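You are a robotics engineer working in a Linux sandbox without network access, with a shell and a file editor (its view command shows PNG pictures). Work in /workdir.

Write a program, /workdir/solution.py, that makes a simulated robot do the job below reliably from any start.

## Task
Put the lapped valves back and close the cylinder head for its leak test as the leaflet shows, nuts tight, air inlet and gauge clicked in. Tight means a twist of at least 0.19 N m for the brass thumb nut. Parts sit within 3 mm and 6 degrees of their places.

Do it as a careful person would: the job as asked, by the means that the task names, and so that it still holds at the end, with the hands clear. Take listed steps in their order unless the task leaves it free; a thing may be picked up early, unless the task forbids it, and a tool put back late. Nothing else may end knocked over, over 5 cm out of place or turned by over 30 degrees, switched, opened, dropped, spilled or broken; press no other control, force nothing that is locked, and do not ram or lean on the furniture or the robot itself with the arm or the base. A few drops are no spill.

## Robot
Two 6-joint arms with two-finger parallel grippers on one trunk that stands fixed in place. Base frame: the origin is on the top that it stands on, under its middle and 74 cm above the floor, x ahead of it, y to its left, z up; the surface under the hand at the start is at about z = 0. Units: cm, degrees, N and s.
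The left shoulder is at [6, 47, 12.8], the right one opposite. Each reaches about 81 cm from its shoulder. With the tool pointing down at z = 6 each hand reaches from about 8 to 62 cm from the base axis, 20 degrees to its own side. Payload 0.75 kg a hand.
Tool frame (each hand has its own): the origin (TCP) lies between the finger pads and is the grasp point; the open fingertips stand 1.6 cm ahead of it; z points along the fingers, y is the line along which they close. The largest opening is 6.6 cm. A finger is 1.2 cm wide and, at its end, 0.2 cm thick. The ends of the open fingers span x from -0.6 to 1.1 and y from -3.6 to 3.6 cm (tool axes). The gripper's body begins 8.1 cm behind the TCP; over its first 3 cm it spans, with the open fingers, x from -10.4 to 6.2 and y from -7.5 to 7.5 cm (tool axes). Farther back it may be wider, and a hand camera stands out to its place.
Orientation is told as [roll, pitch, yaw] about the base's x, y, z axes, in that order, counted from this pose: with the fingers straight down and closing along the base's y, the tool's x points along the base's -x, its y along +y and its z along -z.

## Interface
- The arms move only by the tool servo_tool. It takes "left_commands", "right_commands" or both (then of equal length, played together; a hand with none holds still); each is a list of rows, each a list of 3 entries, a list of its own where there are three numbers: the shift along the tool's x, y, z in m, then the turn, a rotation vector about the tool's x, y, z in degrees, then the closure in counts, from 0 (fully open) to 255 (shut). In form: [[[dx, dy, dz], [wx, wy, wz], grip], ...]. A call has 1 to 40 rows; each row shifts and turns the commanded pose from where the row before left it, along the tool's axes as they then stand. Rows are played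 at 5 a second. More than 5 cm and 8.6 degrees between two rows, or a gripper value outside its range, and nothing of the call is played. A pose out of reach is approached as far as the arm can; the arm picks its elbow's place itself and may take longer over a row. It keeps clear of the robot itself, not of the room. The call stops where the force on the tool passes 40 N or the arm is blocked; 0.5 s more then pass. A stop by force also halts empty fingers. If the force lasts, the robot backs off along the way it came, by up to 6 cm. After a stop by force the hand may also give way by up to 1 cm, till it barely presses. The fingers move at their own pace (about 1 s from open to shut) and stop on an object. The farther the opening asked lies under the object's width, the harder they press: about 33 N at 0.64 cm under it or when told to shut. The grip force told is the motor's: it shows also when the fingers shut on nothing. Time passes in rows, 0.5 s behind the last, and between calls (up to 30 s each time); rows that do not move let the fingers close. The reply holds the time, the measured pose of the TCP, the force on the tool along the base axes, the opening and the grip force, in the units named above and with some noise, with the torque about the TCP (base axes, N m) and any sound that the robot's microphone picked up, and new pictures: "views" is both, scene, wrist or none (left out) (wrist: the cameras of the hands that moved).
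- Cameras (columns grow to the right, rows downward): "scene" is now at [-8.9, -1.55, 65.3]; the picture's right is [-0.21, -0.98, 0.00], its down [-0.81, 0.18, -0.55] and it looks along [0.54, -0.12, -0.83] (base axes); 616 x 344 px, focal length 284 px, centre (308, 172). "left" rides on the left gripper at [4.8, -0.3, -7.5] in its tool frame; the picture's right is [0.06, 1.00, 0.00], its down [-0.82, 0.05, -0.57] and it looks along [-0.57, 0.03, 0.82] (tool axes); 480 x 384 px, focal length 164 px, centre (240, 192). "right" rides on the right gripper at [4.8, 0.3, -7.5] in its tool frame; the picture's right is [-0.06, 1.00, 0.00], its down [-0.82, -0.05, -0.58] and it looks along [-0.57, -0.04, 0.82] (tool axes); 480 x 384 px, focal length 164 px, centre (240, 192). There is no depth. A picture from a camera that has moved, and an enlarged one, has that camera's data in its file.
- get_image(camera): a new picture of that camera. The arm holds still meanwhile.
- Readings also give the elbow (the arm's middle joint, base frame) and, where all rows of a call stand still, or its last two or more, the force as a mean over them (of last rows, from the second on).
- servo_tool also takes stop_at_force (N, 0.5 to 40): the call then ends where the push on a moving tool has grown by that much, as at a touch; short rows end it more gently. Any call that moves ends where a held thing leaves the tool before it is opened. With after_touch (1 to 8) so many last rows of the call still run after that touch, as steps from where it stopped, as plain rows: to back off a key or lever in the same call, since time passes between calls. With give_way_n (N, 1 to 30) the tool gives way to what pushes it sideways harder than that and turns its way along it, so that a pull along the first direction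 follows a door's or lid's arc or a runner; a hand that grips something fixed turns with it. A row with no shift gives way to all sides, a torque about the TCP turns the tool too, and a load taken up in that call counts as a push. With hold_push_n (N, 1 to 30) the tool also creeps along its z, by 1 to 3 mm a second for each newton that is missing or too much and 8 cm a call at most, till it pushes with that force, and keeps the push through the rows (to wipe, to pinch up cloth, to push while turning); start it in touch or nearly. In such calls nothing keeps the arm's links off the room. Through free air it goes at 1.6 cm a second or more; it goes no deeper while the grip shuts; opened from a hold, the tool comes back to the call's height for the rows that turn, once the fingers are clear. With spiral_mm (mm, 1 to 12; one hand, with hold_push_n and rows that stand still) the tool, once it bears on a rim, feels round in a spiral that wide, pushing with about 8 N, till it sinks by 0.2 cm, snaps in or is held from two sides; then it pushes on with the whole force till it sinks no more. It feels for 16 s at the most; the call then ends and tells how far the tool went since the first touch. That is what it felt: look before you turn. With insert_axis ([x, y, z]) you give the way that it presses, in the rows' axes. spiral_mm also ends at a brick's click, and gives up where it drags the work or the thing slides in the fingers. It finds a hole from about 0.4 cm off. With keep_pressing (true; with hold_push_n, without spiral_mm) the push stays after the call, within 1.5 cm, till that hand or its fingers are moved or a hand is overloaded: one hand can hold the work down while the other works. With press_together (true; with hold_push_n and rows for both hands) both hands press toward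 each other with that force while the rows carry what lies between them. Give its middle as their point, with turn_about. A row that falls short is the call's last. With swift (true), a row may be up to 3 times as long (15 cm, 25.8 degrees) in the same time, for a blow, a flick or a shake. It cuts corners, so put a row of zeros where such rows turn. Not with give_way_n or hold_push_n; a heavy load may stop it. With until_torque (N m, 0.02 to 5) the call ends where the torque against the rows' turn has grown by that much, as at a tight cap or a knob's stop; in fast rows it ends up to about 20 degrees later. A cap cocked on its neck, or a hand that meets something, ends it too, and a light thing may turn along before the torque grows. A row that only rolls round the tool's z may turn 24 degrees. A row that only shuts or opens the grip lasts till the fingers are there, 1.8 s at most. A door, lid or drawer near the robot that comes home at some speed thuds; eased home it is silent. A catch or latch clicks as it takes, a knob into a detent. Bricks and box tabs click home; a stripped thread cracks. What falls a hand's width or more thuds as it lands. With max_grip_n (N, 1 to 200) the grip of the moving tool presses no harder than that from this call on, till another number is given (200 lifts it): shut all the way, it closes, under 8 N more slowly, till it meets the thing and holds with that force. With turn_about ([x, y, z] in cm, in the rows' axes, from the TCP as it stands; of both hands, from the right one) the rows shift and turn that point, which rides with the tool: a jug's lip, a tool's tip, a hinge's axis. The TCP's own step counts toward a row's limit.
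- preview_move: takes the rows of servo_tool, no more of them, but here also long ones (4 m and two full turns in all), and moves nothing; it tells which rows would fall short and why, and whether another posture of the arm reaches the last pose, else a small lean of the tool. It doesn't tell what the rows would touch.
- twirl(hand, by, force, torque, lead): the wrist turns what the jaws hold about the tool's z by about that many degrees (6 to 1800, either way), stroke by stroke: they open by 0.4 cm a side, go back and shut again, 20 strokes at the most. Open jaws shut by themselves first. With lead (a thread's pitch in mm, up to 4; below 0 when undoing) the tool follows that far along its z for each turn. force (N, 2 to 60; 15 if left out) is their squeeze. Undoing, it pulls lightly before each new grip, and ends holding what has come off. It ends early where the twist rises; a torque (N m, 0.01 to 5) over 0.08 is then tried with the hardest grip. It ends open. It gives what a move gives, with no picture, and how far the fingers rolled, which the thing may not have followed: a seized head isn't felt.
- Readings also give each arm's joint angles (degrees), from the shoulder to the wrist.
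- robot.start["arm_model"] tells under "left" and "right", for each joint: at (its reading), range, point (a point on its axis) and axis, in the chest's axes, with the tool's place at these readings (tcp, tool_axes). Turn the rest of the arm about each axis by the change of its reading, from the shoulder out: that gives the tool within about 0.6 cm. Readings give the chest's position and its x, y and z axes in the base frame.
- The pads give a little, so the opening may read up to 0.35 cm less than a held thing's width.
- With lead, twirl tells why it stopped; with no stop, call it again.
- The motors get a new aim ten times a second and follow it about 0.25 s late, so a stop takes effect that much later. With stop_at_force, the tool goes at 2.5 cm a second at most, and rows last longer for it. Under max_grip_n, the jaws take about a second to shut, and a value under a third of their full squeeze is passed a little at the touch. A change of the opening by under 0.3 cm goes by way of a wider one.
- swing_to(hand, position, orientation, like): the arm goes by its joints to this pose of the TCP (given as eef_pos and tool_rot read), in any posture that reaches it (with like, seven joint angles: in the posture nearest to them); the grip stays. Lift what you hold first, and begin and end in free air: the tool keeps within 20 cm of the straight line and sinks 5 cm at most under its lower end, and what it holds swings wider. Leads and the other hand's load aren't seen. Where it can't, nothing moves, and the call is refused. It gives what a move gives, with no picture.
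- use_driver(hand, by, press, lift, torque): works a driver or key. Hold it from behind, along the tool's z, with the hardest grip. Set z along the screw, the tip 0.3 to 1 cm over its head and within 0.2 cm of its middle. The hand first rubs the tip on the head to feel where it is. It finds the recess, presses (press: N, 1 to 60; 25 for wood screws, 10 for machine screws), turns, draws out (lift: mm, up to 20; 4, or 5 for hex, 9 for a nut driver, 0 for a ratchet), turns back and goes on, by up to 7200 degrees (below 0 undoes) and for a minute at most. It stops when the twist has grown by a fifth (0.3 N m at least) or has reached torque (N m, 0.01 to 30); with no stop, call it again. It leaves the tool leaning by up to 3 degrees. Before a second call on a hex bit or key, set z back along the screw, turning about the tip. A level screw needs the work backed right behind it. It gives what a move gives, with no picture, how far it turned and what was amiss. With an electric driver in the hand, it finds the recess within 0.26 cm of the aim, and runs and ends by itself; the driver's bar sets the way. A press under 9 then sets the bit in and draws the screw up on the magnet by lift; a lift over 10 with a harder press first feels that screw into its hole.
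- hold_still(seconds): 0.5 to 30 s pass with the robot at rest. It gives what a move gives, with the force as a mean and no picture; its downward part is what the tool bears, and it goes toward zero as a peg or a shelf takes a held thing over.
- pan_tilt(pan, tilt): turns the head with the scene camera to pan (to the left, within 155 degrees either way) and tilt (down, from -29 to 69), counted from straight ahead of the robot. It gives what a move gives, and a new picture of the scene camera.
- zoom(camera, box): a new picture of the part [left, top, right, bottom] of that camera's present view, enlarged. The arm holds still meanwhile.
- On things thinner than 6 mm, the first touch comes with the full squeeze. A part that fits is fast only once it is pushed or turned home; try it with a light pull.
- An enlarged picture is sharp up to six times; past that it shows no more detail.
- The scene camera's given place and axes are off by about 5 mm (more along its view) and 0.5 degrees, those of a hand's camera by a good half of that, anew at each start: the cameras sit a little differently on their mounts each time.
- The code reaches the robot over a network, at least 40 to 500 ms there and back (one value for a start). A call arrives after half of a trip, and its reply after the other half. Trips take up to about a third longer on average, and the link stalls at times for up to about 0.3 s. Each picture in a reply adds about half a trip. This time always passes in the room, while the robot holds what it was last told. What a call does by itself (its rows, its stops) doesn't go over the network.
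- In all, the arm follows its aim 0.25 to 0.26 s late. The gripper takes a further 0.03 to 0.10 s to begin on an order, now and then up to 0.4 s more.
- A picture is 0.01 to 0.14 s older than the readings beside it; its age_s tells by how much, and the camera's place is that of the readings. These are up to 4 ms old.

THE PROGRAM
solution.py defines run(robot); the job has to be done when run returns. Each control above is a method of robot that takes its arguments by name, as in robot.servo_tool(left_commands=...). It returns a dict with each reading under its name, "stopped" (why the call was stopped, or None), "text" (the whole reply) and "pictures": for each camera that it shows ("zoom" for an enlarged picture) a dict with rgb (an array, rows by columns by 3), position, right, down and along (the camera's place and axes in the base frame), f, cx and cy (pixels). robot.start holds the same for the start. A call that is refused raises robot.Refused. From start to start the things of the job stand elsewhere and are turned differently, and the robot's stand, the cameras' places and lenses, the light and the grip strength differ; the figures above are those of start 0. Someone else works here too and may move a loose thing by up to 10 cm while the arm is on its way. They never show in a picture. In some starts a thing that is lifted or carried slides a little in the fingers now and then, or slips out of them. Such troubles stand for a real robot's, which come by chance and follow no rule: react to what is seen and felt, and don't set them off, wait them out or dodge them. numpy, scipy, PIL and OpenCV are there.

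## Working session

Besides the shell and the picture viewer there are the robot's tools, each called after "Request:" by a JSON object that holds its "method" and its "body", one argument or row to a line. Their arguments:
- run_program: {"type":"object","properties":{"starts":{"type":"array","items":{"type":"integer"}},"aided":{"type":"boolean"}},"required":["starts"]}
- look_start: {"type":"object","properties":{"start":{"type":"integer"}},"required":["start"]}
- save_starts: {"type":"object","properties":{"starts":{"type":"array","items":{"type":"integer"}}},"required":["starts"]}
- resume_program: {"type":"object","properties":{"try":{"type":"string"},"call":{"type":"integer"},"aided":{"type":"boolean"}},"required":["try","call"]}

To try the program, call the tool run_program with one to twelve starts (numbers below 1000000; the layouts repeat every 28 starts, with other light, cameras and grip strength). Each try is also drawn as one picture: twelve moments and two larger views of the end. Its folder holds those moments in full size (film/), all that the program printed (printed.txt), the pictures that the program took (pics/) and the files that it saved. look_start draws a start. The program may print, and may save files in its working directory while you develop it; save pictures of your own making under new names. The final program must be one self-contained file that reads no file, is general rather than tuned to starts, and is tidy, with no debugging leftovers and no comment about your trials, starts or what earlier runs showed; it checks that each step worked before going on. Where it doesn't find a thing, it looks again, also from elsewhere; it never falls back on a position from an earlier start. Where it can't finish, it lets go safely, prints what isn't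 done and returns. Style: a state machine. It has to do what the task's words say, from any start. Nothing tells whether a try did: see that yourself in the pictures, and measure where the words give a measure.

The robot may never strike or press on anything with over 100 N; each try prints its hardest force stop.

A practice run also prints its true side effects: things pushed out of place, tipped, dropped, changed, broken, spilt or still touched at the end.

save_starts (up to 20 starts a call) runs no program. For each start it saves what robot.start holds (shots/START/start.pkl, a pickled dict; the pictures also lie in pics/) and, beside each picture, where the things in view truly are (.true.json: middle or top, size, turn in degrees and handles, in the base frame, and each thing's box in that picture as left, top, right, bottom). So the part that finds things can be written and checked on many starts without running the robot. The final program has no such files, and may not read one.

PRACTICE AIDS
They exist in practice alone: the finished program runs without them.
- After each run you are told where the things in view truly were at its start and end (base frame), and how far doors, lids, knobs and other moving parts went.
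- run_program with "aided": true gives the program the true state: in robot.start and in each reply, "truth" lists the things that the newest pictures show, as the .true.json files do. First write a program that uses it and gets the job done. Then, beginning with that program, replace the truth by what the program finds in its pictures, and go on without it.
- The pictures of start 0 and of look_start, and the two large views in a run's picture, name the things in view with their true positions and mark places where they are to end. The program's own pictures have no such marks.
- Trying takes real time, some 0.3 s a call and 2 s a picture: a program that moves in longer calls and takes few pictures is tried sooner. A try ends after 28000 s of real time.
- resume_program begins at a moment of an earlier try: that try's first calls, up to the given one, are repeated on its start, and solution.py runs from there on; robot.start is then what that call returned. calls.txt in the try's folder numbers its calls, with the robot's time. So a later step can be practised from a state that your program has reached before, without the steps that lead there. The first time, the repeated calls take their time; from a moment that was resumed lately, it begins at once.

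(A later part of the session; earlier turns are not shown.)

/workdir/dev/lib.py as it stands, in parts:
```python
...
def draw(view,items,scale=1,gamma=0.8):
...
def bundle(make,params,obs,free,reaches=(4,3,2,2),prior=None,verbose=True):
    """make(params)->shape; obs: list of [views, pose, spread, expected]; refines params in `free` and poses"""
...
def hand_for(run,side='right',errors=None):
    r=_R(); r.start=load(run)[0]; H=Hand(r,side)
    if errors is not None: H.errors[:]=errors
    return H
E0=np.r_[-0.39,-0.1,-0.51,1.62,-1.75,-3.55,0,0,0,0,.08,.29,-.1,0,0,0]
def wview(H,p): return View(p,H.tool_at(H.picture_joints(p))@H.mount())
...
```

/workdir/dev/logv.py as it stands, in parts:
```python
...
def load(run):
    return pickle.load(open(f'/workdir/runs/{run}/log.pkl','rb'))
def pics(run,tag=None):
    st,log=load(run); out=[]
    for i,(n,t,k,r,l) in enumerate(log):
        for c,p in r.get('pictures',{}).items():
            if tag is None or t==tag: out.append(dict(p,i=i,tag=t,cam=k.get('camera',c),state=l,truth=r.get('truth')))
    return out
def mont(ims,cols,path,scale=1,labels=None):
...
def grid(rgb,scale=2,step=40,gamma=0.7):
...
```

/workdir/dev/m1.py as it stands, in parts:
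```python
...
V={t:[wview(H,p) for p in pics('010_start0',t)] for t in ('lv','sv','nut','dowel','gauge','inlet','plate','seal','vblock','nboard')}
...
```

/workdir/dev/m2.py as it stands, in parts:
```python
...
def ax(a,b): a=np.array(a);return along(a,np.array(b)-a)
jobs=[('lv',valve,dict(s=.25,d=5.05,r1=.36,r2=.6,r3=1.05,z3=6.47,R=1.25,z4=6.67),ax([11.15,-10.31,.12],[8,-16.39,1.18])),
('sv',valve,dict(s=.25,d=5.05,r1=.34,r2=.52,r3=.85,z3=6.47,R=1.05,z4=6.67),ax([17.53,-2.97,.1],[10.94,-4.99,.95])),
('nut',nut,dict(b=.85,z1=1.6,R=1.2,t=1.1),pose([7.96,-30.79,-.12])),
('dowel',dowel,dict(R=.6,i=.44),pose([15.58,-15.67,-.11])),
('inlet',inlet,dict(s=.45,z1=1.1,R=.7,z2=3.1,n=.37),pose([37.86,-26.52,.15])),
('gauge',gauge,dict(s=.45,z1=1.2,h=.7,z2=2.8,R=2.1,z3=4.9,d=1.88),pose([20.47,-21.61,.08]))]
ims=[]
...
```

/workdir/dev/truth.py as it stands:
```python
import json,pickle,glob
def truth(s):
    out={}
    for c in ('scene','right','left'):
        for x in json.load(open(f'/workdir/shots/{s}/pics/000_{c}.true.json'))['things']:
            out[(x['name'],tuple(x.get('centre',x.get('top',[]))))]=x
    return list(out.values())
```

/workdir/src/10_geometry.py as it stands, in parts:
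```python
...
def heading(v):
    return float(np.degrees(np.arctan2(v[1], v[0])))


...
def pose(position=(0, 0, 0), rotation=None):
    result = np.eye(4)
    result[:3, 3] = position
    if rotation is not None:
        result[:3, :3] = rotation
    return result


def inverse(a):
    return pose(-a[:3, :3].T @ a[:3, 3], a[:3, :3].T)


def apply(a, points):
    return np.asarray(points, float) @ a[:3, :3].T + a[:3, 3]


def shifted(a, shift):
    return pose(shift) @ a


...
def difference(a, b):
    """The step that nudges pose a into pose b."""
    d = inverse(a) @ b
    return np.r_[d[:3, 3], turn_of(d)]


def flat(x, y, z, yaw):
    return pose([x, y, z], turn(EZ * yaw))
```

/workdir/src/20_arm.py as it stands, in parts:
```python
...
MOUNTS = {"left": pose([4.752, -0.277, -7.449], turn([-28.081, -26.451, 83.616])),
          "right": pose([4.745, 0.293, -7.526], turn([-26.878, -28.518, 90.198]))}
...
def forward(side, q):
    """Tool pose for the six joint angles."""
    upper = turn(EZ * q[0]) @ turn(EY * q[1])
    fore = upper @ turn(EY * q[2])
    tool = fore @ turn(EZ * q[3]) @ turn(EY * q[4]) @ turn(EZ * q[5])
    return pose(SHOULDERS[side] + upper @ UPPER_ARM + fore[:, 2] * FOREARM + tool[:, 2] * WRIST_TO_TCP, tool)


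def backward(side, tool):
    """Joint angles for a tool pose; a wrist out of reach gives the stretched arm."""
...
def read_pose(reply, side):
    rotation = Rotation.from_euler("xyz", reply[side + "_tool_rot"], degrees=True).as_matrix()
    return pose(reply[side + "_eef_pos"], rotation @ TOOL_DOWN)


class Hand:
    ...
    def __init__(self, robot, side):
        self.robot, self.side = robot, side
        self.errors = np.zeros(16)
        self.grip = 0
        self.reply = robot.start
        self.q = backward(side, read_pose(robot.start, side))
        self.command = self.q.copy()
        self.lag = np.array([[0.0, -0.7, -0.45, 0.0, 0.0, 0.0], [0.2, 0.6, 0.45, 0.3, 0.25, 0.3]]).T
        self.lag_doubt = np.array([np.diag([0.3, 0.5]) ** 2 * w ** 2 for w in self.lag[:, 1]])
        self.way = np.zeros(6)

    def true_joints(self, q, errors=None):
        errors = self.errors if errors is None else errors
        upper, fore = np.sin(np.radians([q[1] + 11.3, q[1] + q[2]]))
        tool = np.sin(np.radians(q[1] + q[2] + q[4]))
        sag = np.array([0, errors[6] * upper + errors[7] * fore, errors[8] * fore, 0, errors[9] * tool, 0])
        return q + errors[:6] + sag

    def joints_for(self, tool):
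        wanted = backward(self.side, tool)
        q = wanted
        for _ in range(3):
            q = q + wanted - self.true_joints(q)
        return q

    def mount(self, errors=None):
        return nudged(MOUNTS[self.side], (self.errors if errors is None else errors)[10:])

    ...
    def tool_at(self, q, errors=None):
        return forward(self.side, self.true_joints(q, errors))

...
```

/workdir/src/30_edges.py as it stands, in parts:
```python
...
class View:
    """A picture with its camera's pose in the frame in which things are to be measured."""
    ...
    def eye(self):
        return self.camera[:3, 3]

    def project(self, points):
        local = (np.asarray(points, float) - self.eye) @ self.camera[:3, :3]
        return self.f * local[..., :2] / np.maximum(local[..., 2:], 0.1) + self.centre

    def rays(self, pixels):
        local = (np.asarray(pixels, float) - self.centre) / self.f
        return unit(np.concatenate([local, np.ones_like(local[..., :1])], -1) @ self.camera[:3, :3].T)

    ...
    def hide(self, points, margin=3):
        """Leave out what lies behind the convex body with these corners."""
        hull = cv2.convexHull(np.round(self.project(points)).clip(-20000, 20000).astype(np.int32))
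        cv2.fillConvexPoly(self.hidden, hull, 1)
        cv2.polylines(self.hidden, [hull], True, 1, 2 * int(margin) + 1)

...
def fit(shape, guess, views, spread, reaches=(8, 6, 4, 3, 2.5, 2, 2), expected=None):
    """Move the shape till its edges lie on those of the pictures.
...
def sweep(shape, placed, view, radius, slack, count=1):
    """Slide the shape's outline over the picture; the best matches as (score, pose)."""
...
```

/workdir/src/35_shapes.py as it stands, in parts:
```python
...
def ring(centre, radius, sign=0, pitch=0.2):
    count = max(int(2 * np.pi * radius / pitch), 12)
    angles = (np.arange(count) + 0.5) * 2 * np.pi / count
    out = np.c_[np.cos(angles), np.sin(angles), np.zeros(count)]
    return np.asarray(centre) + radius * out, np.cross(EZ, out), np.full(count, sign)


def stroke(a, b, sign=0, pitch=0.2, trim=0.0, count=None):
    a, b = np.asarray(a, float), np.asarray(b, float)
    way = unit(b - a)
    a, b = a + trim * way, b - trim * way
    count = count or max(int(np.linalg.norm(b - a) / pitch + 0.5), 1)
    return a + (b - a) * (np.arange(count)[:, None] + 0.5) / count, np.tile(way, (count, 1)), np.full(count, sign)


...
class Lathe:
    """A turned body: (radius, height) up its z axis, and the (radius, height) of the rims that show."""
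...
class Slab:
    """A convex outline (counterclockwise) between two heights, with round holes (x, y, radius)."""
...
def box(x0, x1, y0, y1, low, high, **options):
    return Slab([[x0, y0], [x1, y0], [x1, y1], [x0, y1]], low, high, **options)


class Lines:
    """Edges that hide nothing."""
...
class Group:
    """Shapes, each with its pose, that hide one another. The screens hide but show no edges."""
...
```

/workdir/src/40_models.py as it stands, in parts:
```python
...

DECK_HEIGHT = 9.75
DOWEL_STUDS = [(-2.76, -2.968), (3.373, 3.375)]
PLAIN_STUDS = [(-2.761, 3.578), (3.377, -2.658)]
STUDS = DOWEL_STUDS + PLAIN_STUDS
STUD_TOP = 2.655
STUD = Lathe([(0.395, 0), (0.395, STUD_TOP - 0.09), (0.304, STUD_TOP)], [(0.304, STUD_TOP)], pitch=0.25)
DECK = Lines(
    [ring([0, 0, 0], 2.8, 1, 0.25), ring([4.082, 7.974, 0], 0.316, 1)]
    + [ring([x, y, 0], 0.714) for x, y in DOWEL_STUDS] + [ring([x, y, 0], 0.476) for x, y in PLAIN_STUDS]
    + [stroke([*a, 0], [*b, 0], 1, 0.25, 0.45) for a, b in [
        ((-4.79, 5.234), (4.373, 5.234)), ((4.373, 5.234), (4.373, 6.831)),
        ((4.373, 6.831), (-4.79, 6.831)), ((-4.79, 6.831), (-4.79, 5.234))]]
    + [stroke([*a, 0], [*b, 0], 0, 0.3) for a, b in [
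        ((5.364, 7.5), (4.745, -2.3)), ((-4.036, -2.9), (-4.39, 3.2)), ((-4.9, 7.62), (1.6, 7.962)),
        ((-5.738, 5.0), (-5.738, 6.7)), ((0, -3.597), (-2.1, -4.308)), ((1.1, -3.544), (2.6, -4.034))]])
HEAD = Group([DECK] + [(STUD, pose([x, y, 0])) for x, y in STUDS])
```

```bash
cd /workdir && python3 - <<'E'
import re
s=open('src/40_models.py').read()
head,body=s.split('DECK_HEIGHT = 9.75\n')
new='''DECK_HEIGHT = 9.75
DOWEL_STUDS = [(-2.7, -2.9), (3.3, 3.3)]
PLAIN_STUDS = [(-2.7, 3.5), (3.3, -2.6)]
STUDS = DOWEL_STUDS + PLAIN_STUDS
STUD_TOP = 2.6
STUD = Lathe([(0.386, 0), (0.386, STUD_TOP - 0.09), (0.297, STUD_TOP)], [(0.297, STUD_TOP)], pitch=0.25)
DECK = Lines(
    [ring([0, 0, 0], 2.738, 1, 0.25), ring([3.992, 7.799, 0], 0.309, 1)]
    + [ring([x, y, 0], 0.698) for x, y in DOWEL_STUDS] + [ring([x, y, 0], 0.466) for x, y in PLAIN_STUDS]
    + [stroke([*a, 0], [*b, 0], 1, 0.25, 0.45) for a, b in [
        ((-4.685, 5.119), (4.277, 5.119)), ((4.277, 5.119), (4.277, 6.681)),
        ((4.277, 6.681), (-4.685, 6.681)), ((-4.685, 6.681), (-4.685, 5.119))]]
    + [stroke([*a, 0], [*b, 0], 0, 0.3) for a, b in [
        ((5.246, 7.335), (4.641, -2.249)), ((-3.947, -2.836), (-4.293, 3.13)), ((-4.792, 7.452), (1.565, 7.787)),
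        ((-5.612, 4.89), (-5.612, 6.553)), ((0, -3.518), (-2.054, -4.213)), ((1.076, -3.466), (2.543, -3.945))]])
HEAD = Group([DECK] + [(STUD, pose([x, y, 0])) for x, y in STUDS])
'''
open('src/40_models.py','w').write(head+new)
s=open('src/20_arm.py').read()
s=s.replace("self.errors = np.zeros(16)","self.errors = np.zeros(19)")
s=s.replace("        wanted = backward(self.side, tool)\n","        wanted = backward(self.side, shifted(tool, -self.errors[16:]))\n")
s=s.replace("(self.errors if errors is None else errors)[10:])","(self.errors if errors is None else errors)[10:16])")
s=s.replace("        return forward(self.side, self.true_joints(q, errors))","        errors = self.errors if errors is None else errors\n        return shifted(forward(self.side, self.true_joints(q, errors)), errors[16:])")
open('src/20_arm.py','w').write(s)
s=open('dev/lib.py').read()
s=s.replace("E0=np.r_[-0.39,-0.1,-0.51,1.62,-1.75,-3.55,0,0,0,0,.08,.29,-.1,0,0,0]","E0=np.r_[-0.87,-0.34,-0.37,1.71,-1.59,-3.55,-0.07,0.48,-0.36,0.1,0.07,0.16,0.23,-0.22,0.3,0.16,-1.0,0,0]")
open('dev/lib.py','w').write(s)
E
cd dev && python3 m1.py && python3 m3.py | tail -6
```

```text
lv tip [ 10.35 -10.37   0.18] head [  7.23 -16.29   1.21]
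sv tip [16.78 -3.03  0.16] head [10.32 -4.95  0.97]
nut top [  6.95 -30.77   3.11]
dowel top [ 14.71 -15.7    1.96]
gauge top [ 19.61 -21.65   5.04]
inlet top [ 36.95 -26.76   4.44]
[np.float64(6.4), np.float64(6.01), np.float64(8.63), np.float64(8.56), np.float64(6.0), np.float64(5.9)]
[[ -0.81   0.59   0.    44.22]
 [ -0.59  -0.81   0.   -35.33]
 [  0.01  -0.     1.     0.08]
 [  0.     0.     0.     1.  ]] [[ 0.2  -1.74  2.76]
 [ 0.22  1.69  2.73]]
```

```bash
cd /workdir/dev && cat > m5.py <<'E'
from m3 import *
T=pickle.load(open('plate.pkl','rb'))
def corners(p): return [(p['x0'],p['y0']),(p['x1'],p['y0']),(p['x1'],p['y1']),(p['xb'],p['y2']),(p['xa'],p['y2']),(p['x0'],p['y1'])]
def holes(p): return [(x,y,p['rb']) for x,y in DOWEL_STUDS]+[(x,y,p['rs']) for x,y in PLAIN_STUDS]
def plate(p): return Group([Slab(corners(p),0,p['t'],holes(p),.6),box(p['bx0'],p['bx1'],p['by0'],p['by1'],p['t'],p['h'],holes=[(p['px'],p['pa'],p['pr']),(p['px'],p['pb'],p['pr'])],trim=.3)])
def seal(p): return Slab(corners(p),0,.3,holes(p)+[(p['cx'],p['cy'],p['R'])],.6)
p=dict(x0=-4.1,x1=4.55,y0=-4.3,y1=4.65,y2=6.5,xa=-.9,xb=1.2,t=1.2,h=2.8,rb=.68,rs=.49,bx0=-.88,bx1=1.3,by0=-2.85,by1=2.8,px=.2,pa=-1.72,pb=1.7,pr=.57)
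T,sh=fit(plate(p),T,V['plate'],[.3,.3,.3,1,1,1]); obs=[[[v],T,[.05,.05,.05,.2,.2,.2],T] for v in V['plate']]
p,sd=bundle(plate,p,obs,list(p),reaches=(6,4,3,2,2),verbose=False)
print(T[:3,3],heading(T[:,1]),' '.join('%s=%.3f'%(k,p[k]) for k in p))
ims=[draw(o[0][0],[(plate(p),o[1])],1.5,.7) for o in obs[1:3]]
q={k:p[k] for k in 'x0 x1 y0 y1 y2 xa xb rb rs'.split()}; q.update(cx=0,cy=0,R=2.75)
S=flat(38.2-.9,9.1,1.25,-10)@flat(.4,-1.5,0,30); v=V['seal']
S,sh=fit(seal(q),S,v,[.5,.5,.3,1,1,3],(20,15,10,6,4,3,2)); obs=[[v,S,[.3,.3,.1,.5,.5,1],S]]
q,sd=bundle(seal,q,obs,list(q),reaches=(8,6,4,3,2,2),verbose=False)
print(sh,obs[0][1][:3,3],heading(S[:,1]),' '.join('%s=%.3f'%(k,q[k]) for k in q))
ims.append(draw(v[0],[(seal(q),obs[0][1])],1.5,.7))
mont(ims,3,'/workdir/v/a.png',.85)
E
python3 m5.py; sed -i 's/\[11.15,-10.31,.12\],\[8,-16.39,1.18\]/[10.35,-10.37,.2],[7.23,-16.29,1.21]/; s/\[17.53,-2.97,.1\],\[10.94,-4.99,.95\]/[16.78,-3.03,.2],[10.32,-4.95,.97]/; s/7.96,-30.79,-.12/6.95,-30.77,-.09/; s/15.58,-15.67,-.11/14.71,-15.7,-.04/; s/37.86,-26.52,.15/36.95,-26.76,.14/; s/20.47,-21.61,.08/19.61,-21.65,.04/; s#v/a.png#v/b.png#' m2.py; python3 m2.py
```

```text
[ 44.23 -35.36   0.23] -53.706249625227805 x0=-4.094 x1=4.593 y0=-4.200 y1=4.691 y2=6.587 xa=-0.803 xb=1.193 t=1.186 h=2.772 rb=0.661 rs=0.480 bx0=-0.874 bx1=1.291 by0=-2.783 by1=2.790 px=0.205 pa=-1.689 pb=1.717 pr=0.582
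0.6792921542697147 [37.74  7.49  1.19] 109.82820868837545 x0=-4.097 x1=4.603 y0=-4.216 y1=4.692 y2=6.606 xa=-0.793 xb=1.238 rb=0.643 rs=0.455 cx=-0.013 cy=-0.013 R=2.668
lv [ 10.34 -10.34   0.17] [-0.46 -0.88  0.15] s=0.235(0.002) d=5.003(0.010) r1=0.307(0.009) r2=0.436(0.026) r3=1.049(0.007) z3=6.435(0.004) R=1.241(0.004) z4=6.649(0.004) [0.72, 0.58, 0.72]
sv [16.8  -3.04  0.17] [-0.95 -0.28  0.12] s=0.233(0.002) d=5.005(0.009) r1=0.308(0.010) r2=0.443(0.029) r3=0.849(0.007) z3=6.438(0.005) R=1.043(0.005) z4=6.653(0.005) [0.64, 0.66, 0.69]
nut [  6.97 -30.74  -0.06] [-0.01 -0.    1.  ] b=0.847(0.006) z1=1.622(0.053) R=1.199(0.004) t=1.111(0.003) [0.75, 0.98, 0.64]
dowel [ 14.73 -15.75   0.03] [-0.02  0.01  1.  ] R=0.575(0.003) i=0.428(0.009) [0.58, 0.67, 0.61]
inlet [ 36.96 -26.73   0.12] [-0. -0.  1.] s=0.441(0.006) z1=1.162(0.017) R=0.692(0.002) z2=3.089(0.013) n=0.368(0.002) [0.66, 0.59, 0.61]
gauge [ 19.66 -21.66   0.03] [-0.  0.  1.] s=0.453(0.008) z1=1.133(0.043) h=0.593(0.031) z2=2.890(0.025) R=2.099(0.004) z3=4.857(0.004) d=1.873(0.004) [0.7, 0.64, 0.58]
```

View /workdir/v/a.png

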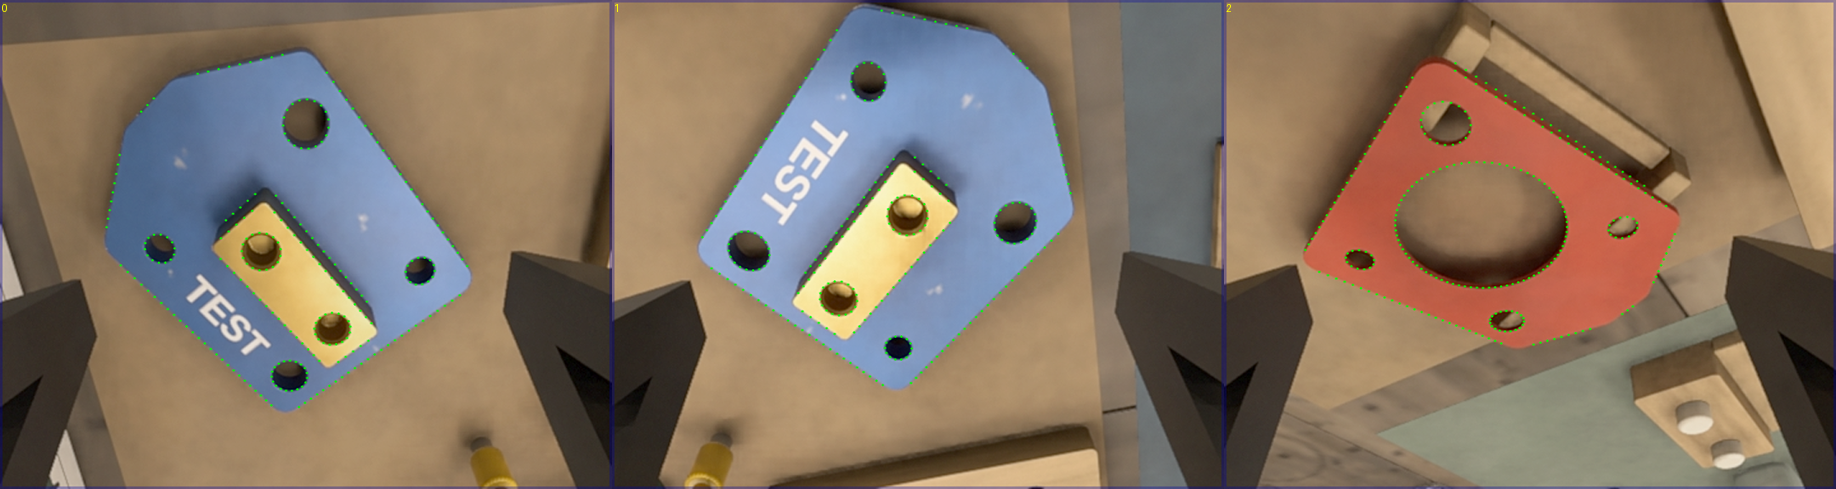

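```bash
cd /workdir
cd dev && python3 -c "
from lib import *
ps=pics('009_start0','W'); print([(round(p['state']['right_finger_gap'],2),round(p['f'])) for p in ps])
mont([grid(ps[i]['rgb'],2,40,.45) for i in (0,6,9,12)],2,'/workdir/v/a.png')
"
```

```text
[(6.59, 329), (6.59, 329), (6.59, 329), (6.59, 329), (6.59, 329), (6.59, 329), (6.59, 329), (6.59, 329), (6.59, 329), (6.59, 329), (6.59, 329), (6.59, 329), (6.59, 329)]
```

View /workdir/v/a.png

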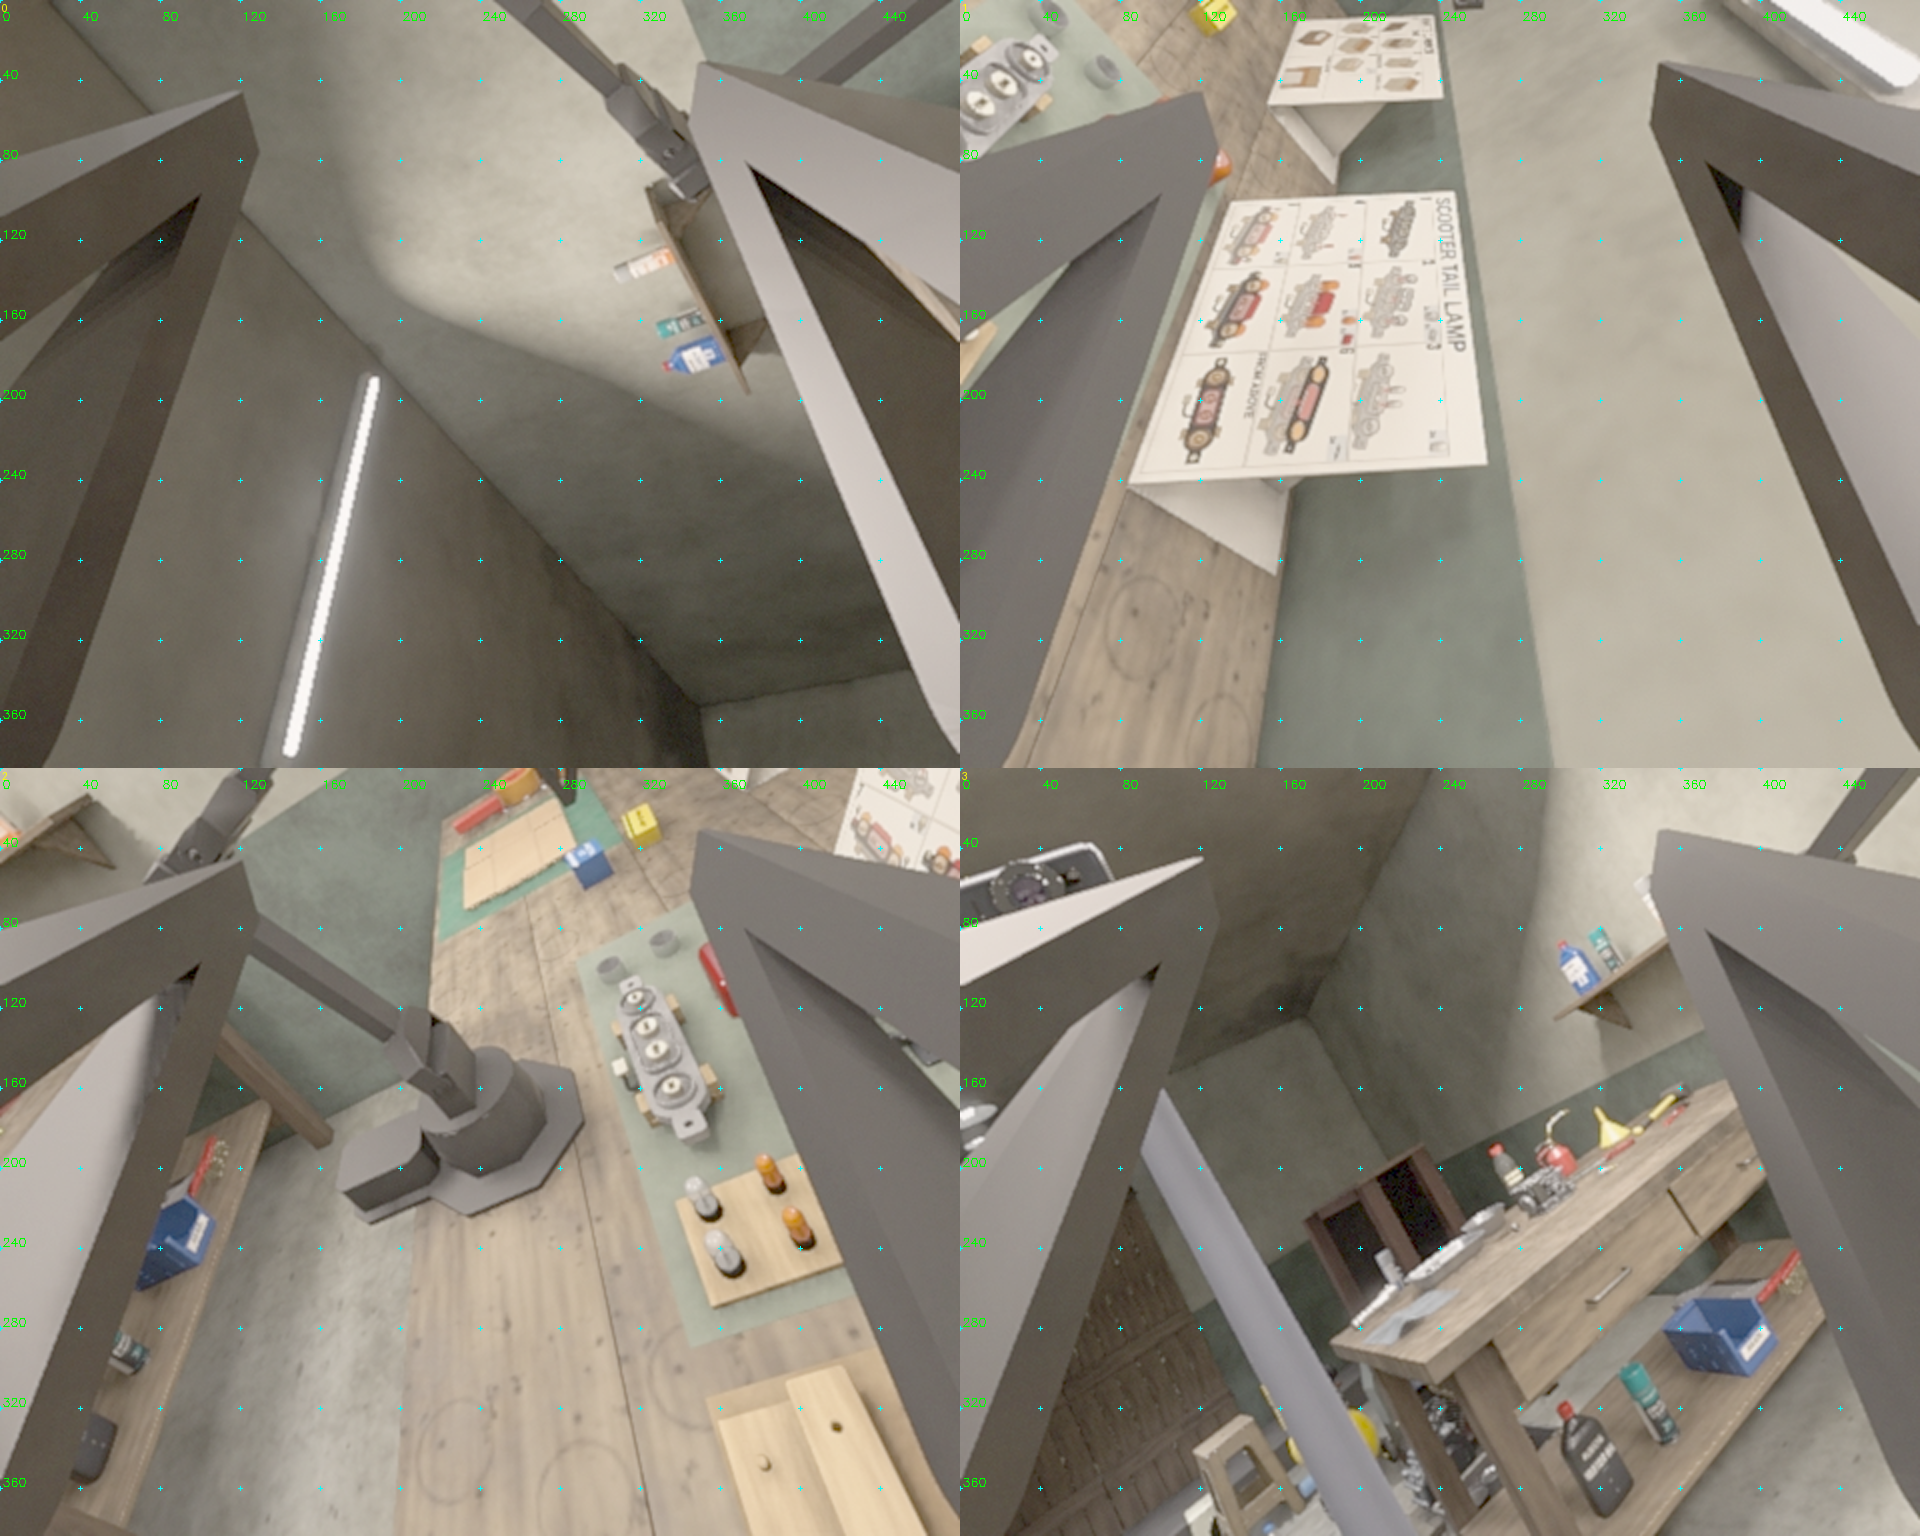

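```bash
cd /workdir/dev && python3 -c "
from lib import *
H=hand_for('010_start0',errors=E0)
p=pics('009_start0','W')[0]
for M in (H.mount(),MOUNTS['right']):
  v=View(p,M)
  def on(px,y):
    d=v.rays(np.array(px,float)-.5); return v.eye+d*(y-v.eye[1])/d[1]
  for a,b in (((121,46),(349.5,31)),((129,76),(345,61)),((100,97),(372,80.5)),((30,370),(466,350)),((0,109),(480,86)),((0,171),(480,150)),((0,348),(480,310)),((0,81),(480,56))):
    print(on(a,-3.295),on(b,3.295))
  print()
mont([(255*(pics('009_start0',t)[i]['rgb']/255.)**.5).astype(np.uint8) for t,i in (('G',0),('G',3),('G',6),('G',9),('F',0),('F',3),('F',6),('F',9),('F',12))],3,'/workdir/v/a.png')
"
```

```text
[ 0.8  -3.29  1.61] [0.88 3.29 1.55]
[-0.17 -3.29  1.57] [-0.07  3.29  1.58]
[ 0.4  -3.29 -0.55] [ 0.46  3.29 -0.58]
[-1.55 -3.29 -5.5 ] [-1.21  3.29 -5.52]
[ 1.99 -3.3  -3.42] [ 2.19  3.29 -3.81]
[ 1.29 -3.29 -3.99] [ 1.48  3.29 -4.23]
[-0.61 -3.29 -5.53] [-0.37  3.29 -5.35]
[ 2.31 -3.29 -3.16] [ 2.51  3.29 -3.61]

[ 1.21 -3.29  1.25] [1.04 3.29 1.82]
[ 0.27 -3.29  1.21] [0.06 3.29 1.86]
[ 0.8  -3.29 -0.83] [ 0.63  3.29 -0.41]
[-1.16 -3.29 -5.63] [-1.08  3.29 -5.53]
[ 2.33 -3.29 -3.61] [ 2.41  3.29 -3.78]
[ 1.64 -3.29 -4.16] [ 1.69  3.29 -4.22]
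[-0.24 -3.3  -5.67] [-0.22  3.29 -5.36]
[ 2.64 -3.29 -3.36] [ 2.74  3.29 -3.58]
```

View /workdir/v/a.png

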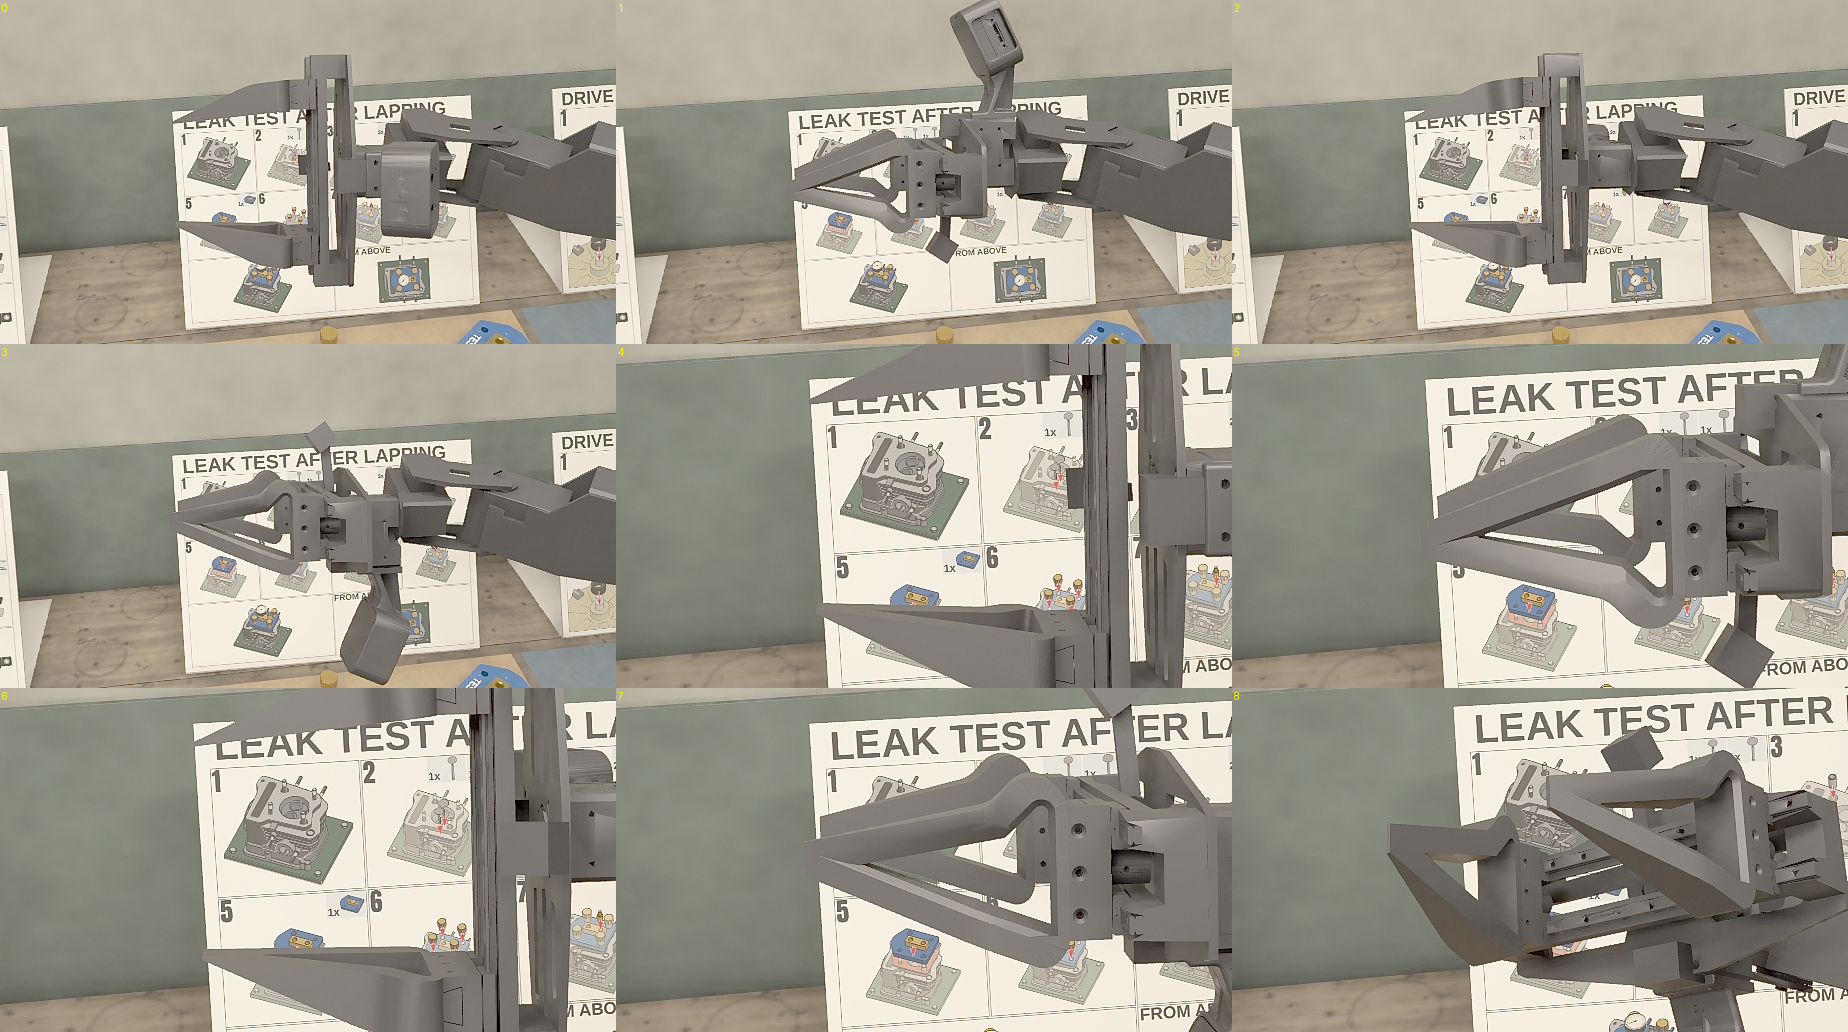

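```bash
cd /workdir && cat > src/45_gripper.py <<'E'
# --------------------------------------------------------------------------------------------
# The gripper, in the tool frame
# --------------------------------------------------------------------------------------------

PAD_MIDDLE, FINGER_END = 0.3, 1.6
FINGER_SECTIONS = [(1.6, -0.15, 0.87, 0.25), (-3.6, -1.5, 2.5, 2.5), (-5.3, -2.0, 3.7, 2.8), (-8.0, -2.0, 2.6, 2.9)]
HAND_BLOCKS = [((-2.7, 2.7), (-7.7, 7.7), (-11.5, -8.0)), ((2.7, 6.2), (-1.3, 1.3), (-10.0, -7.2)),
               ((-10.4, -2.7), (-2.3, 2.3), (-14.5, -9.0)), ((-3.5, 3.5), (-3.5, 3.5), (-23.0, -11.5))]


def finger_corners(gap, side):
    """The four corners of each section of one finger."""
    return np.array([[[x, side * (gap / 2 + y), z] for x, y in ((x0, 0), (x1, 0), (x1, thick), (x0, thick))]
                     for z, x0, x1, thick in FINGER_SECTIONS])


def finger_points(gap):
    """Points on the skin of both fingers, set closer toward their ends."""
    heights = np.r_[np.arange(1.6, -1.7, -0.4), np.arange(-2.4, -8, -0.9)]
    points = []
    for side in (1, -1):
        corners = finger_corners(gap, side)
        for z in heights:
            loop = np.array([np.interp(-z, -corners[:, 0, 2], column) for column in corners.reshape(-1, 12).T])
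            loop = loop.reshape(4, 3)
            points += [loop + t * (np.roll(loop, 1, 0) - loop) for t in (0, 1 / 3, 2 / 3)]
    return np.vstack(points)


def block_points(spans, pitch=1.6):
    axes = [np.linspace(low, high, int((high - low) / pitch) + 2) for low, high in spans]
    points = np.stack(np.meshgrid(*axes), -1).reshape(-1, 3)
    return points[(np.isclose(points, points.min(0)) | np.isclose(points, points.max(0))).any(1)]


HAND_POINTS = np.vstack([block_points(spans) for spans in HAND_BLOCKS])


def finger_marks(gap):
    """The edges of the pads that a hand's own camera sees."""
    lines = [((-0.12, 1.58), (0.84, 1.58)), ((-0.12, 1.58), (-0.65, -1.4)), ((0.84, 1.58), (1.2, 0.1)),
             ((0.43, -0.56), (0.25, -1.6)), ((0.43, -0.56), (0.71, -1.6))]
    return Lines([stroke([a[0], side * gap / 2, a[1]], [b[0], side * gap / 2, b[1]], pitch=0.08, trim=0.08)
                  for a, b in lines for side in (1, -1)])
E
cd dev && cat > m6.py <<'E'
from lib import *
H=hand_for('010_start0',errors=E0); ims=[]
for t,i in (('F',0),('F',3),('G',3),('G',0)):
    p=pics('009_start0',t)[i]; v=View(p); T=H.tool_at(backward('right',read_pose(p['state'],'right')))
    m=(255*(v.rgb/255.)**.5).astype(np.uint8); m=cv2.resize(m,None,fx=1.5,fy=1.5)
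    for u in v.project(apply(T,np.vstack([finger_points(6.59),HAND_POINTS]))): cv2.circle(m,tuple((u*1.5).astype(int).tolist()),1,(0,255,0),-1)
    ims.append(m)
for i in (0,6):
    v=View(pics('009_start0','W')[i],MOUNTS['right']); S=finger_marks(6.59)
    T=max((fit(S,g,[v],[.3,.3,.3,.4,.4,.4],expected=pose()) for _,g in sweep(S,pose(),v,25,3,3)),key=lambda r:r[1]); print(T[1],difference(MOUNTS['right'],inverse(T[0])@MOUNTS['right']))
    for s in (1,-1): v.hide(apply(T[0],finger_corners(6.59,s)[:2].reshape(-1,3)),0) if i else 0
    ims.append(draw(v,[(S,T[0])],1.9,.5)[:500])
mont(ims,2,'/workdir/v/a.png')
E
python3 m6.py
```

```text
0.7329701096729095 [0.07 0.23 0.11 0.   0.21 0.72]
0.7599914932787887 [0.04 0.22 0.17 0.08 0.28 0.5 ]
```

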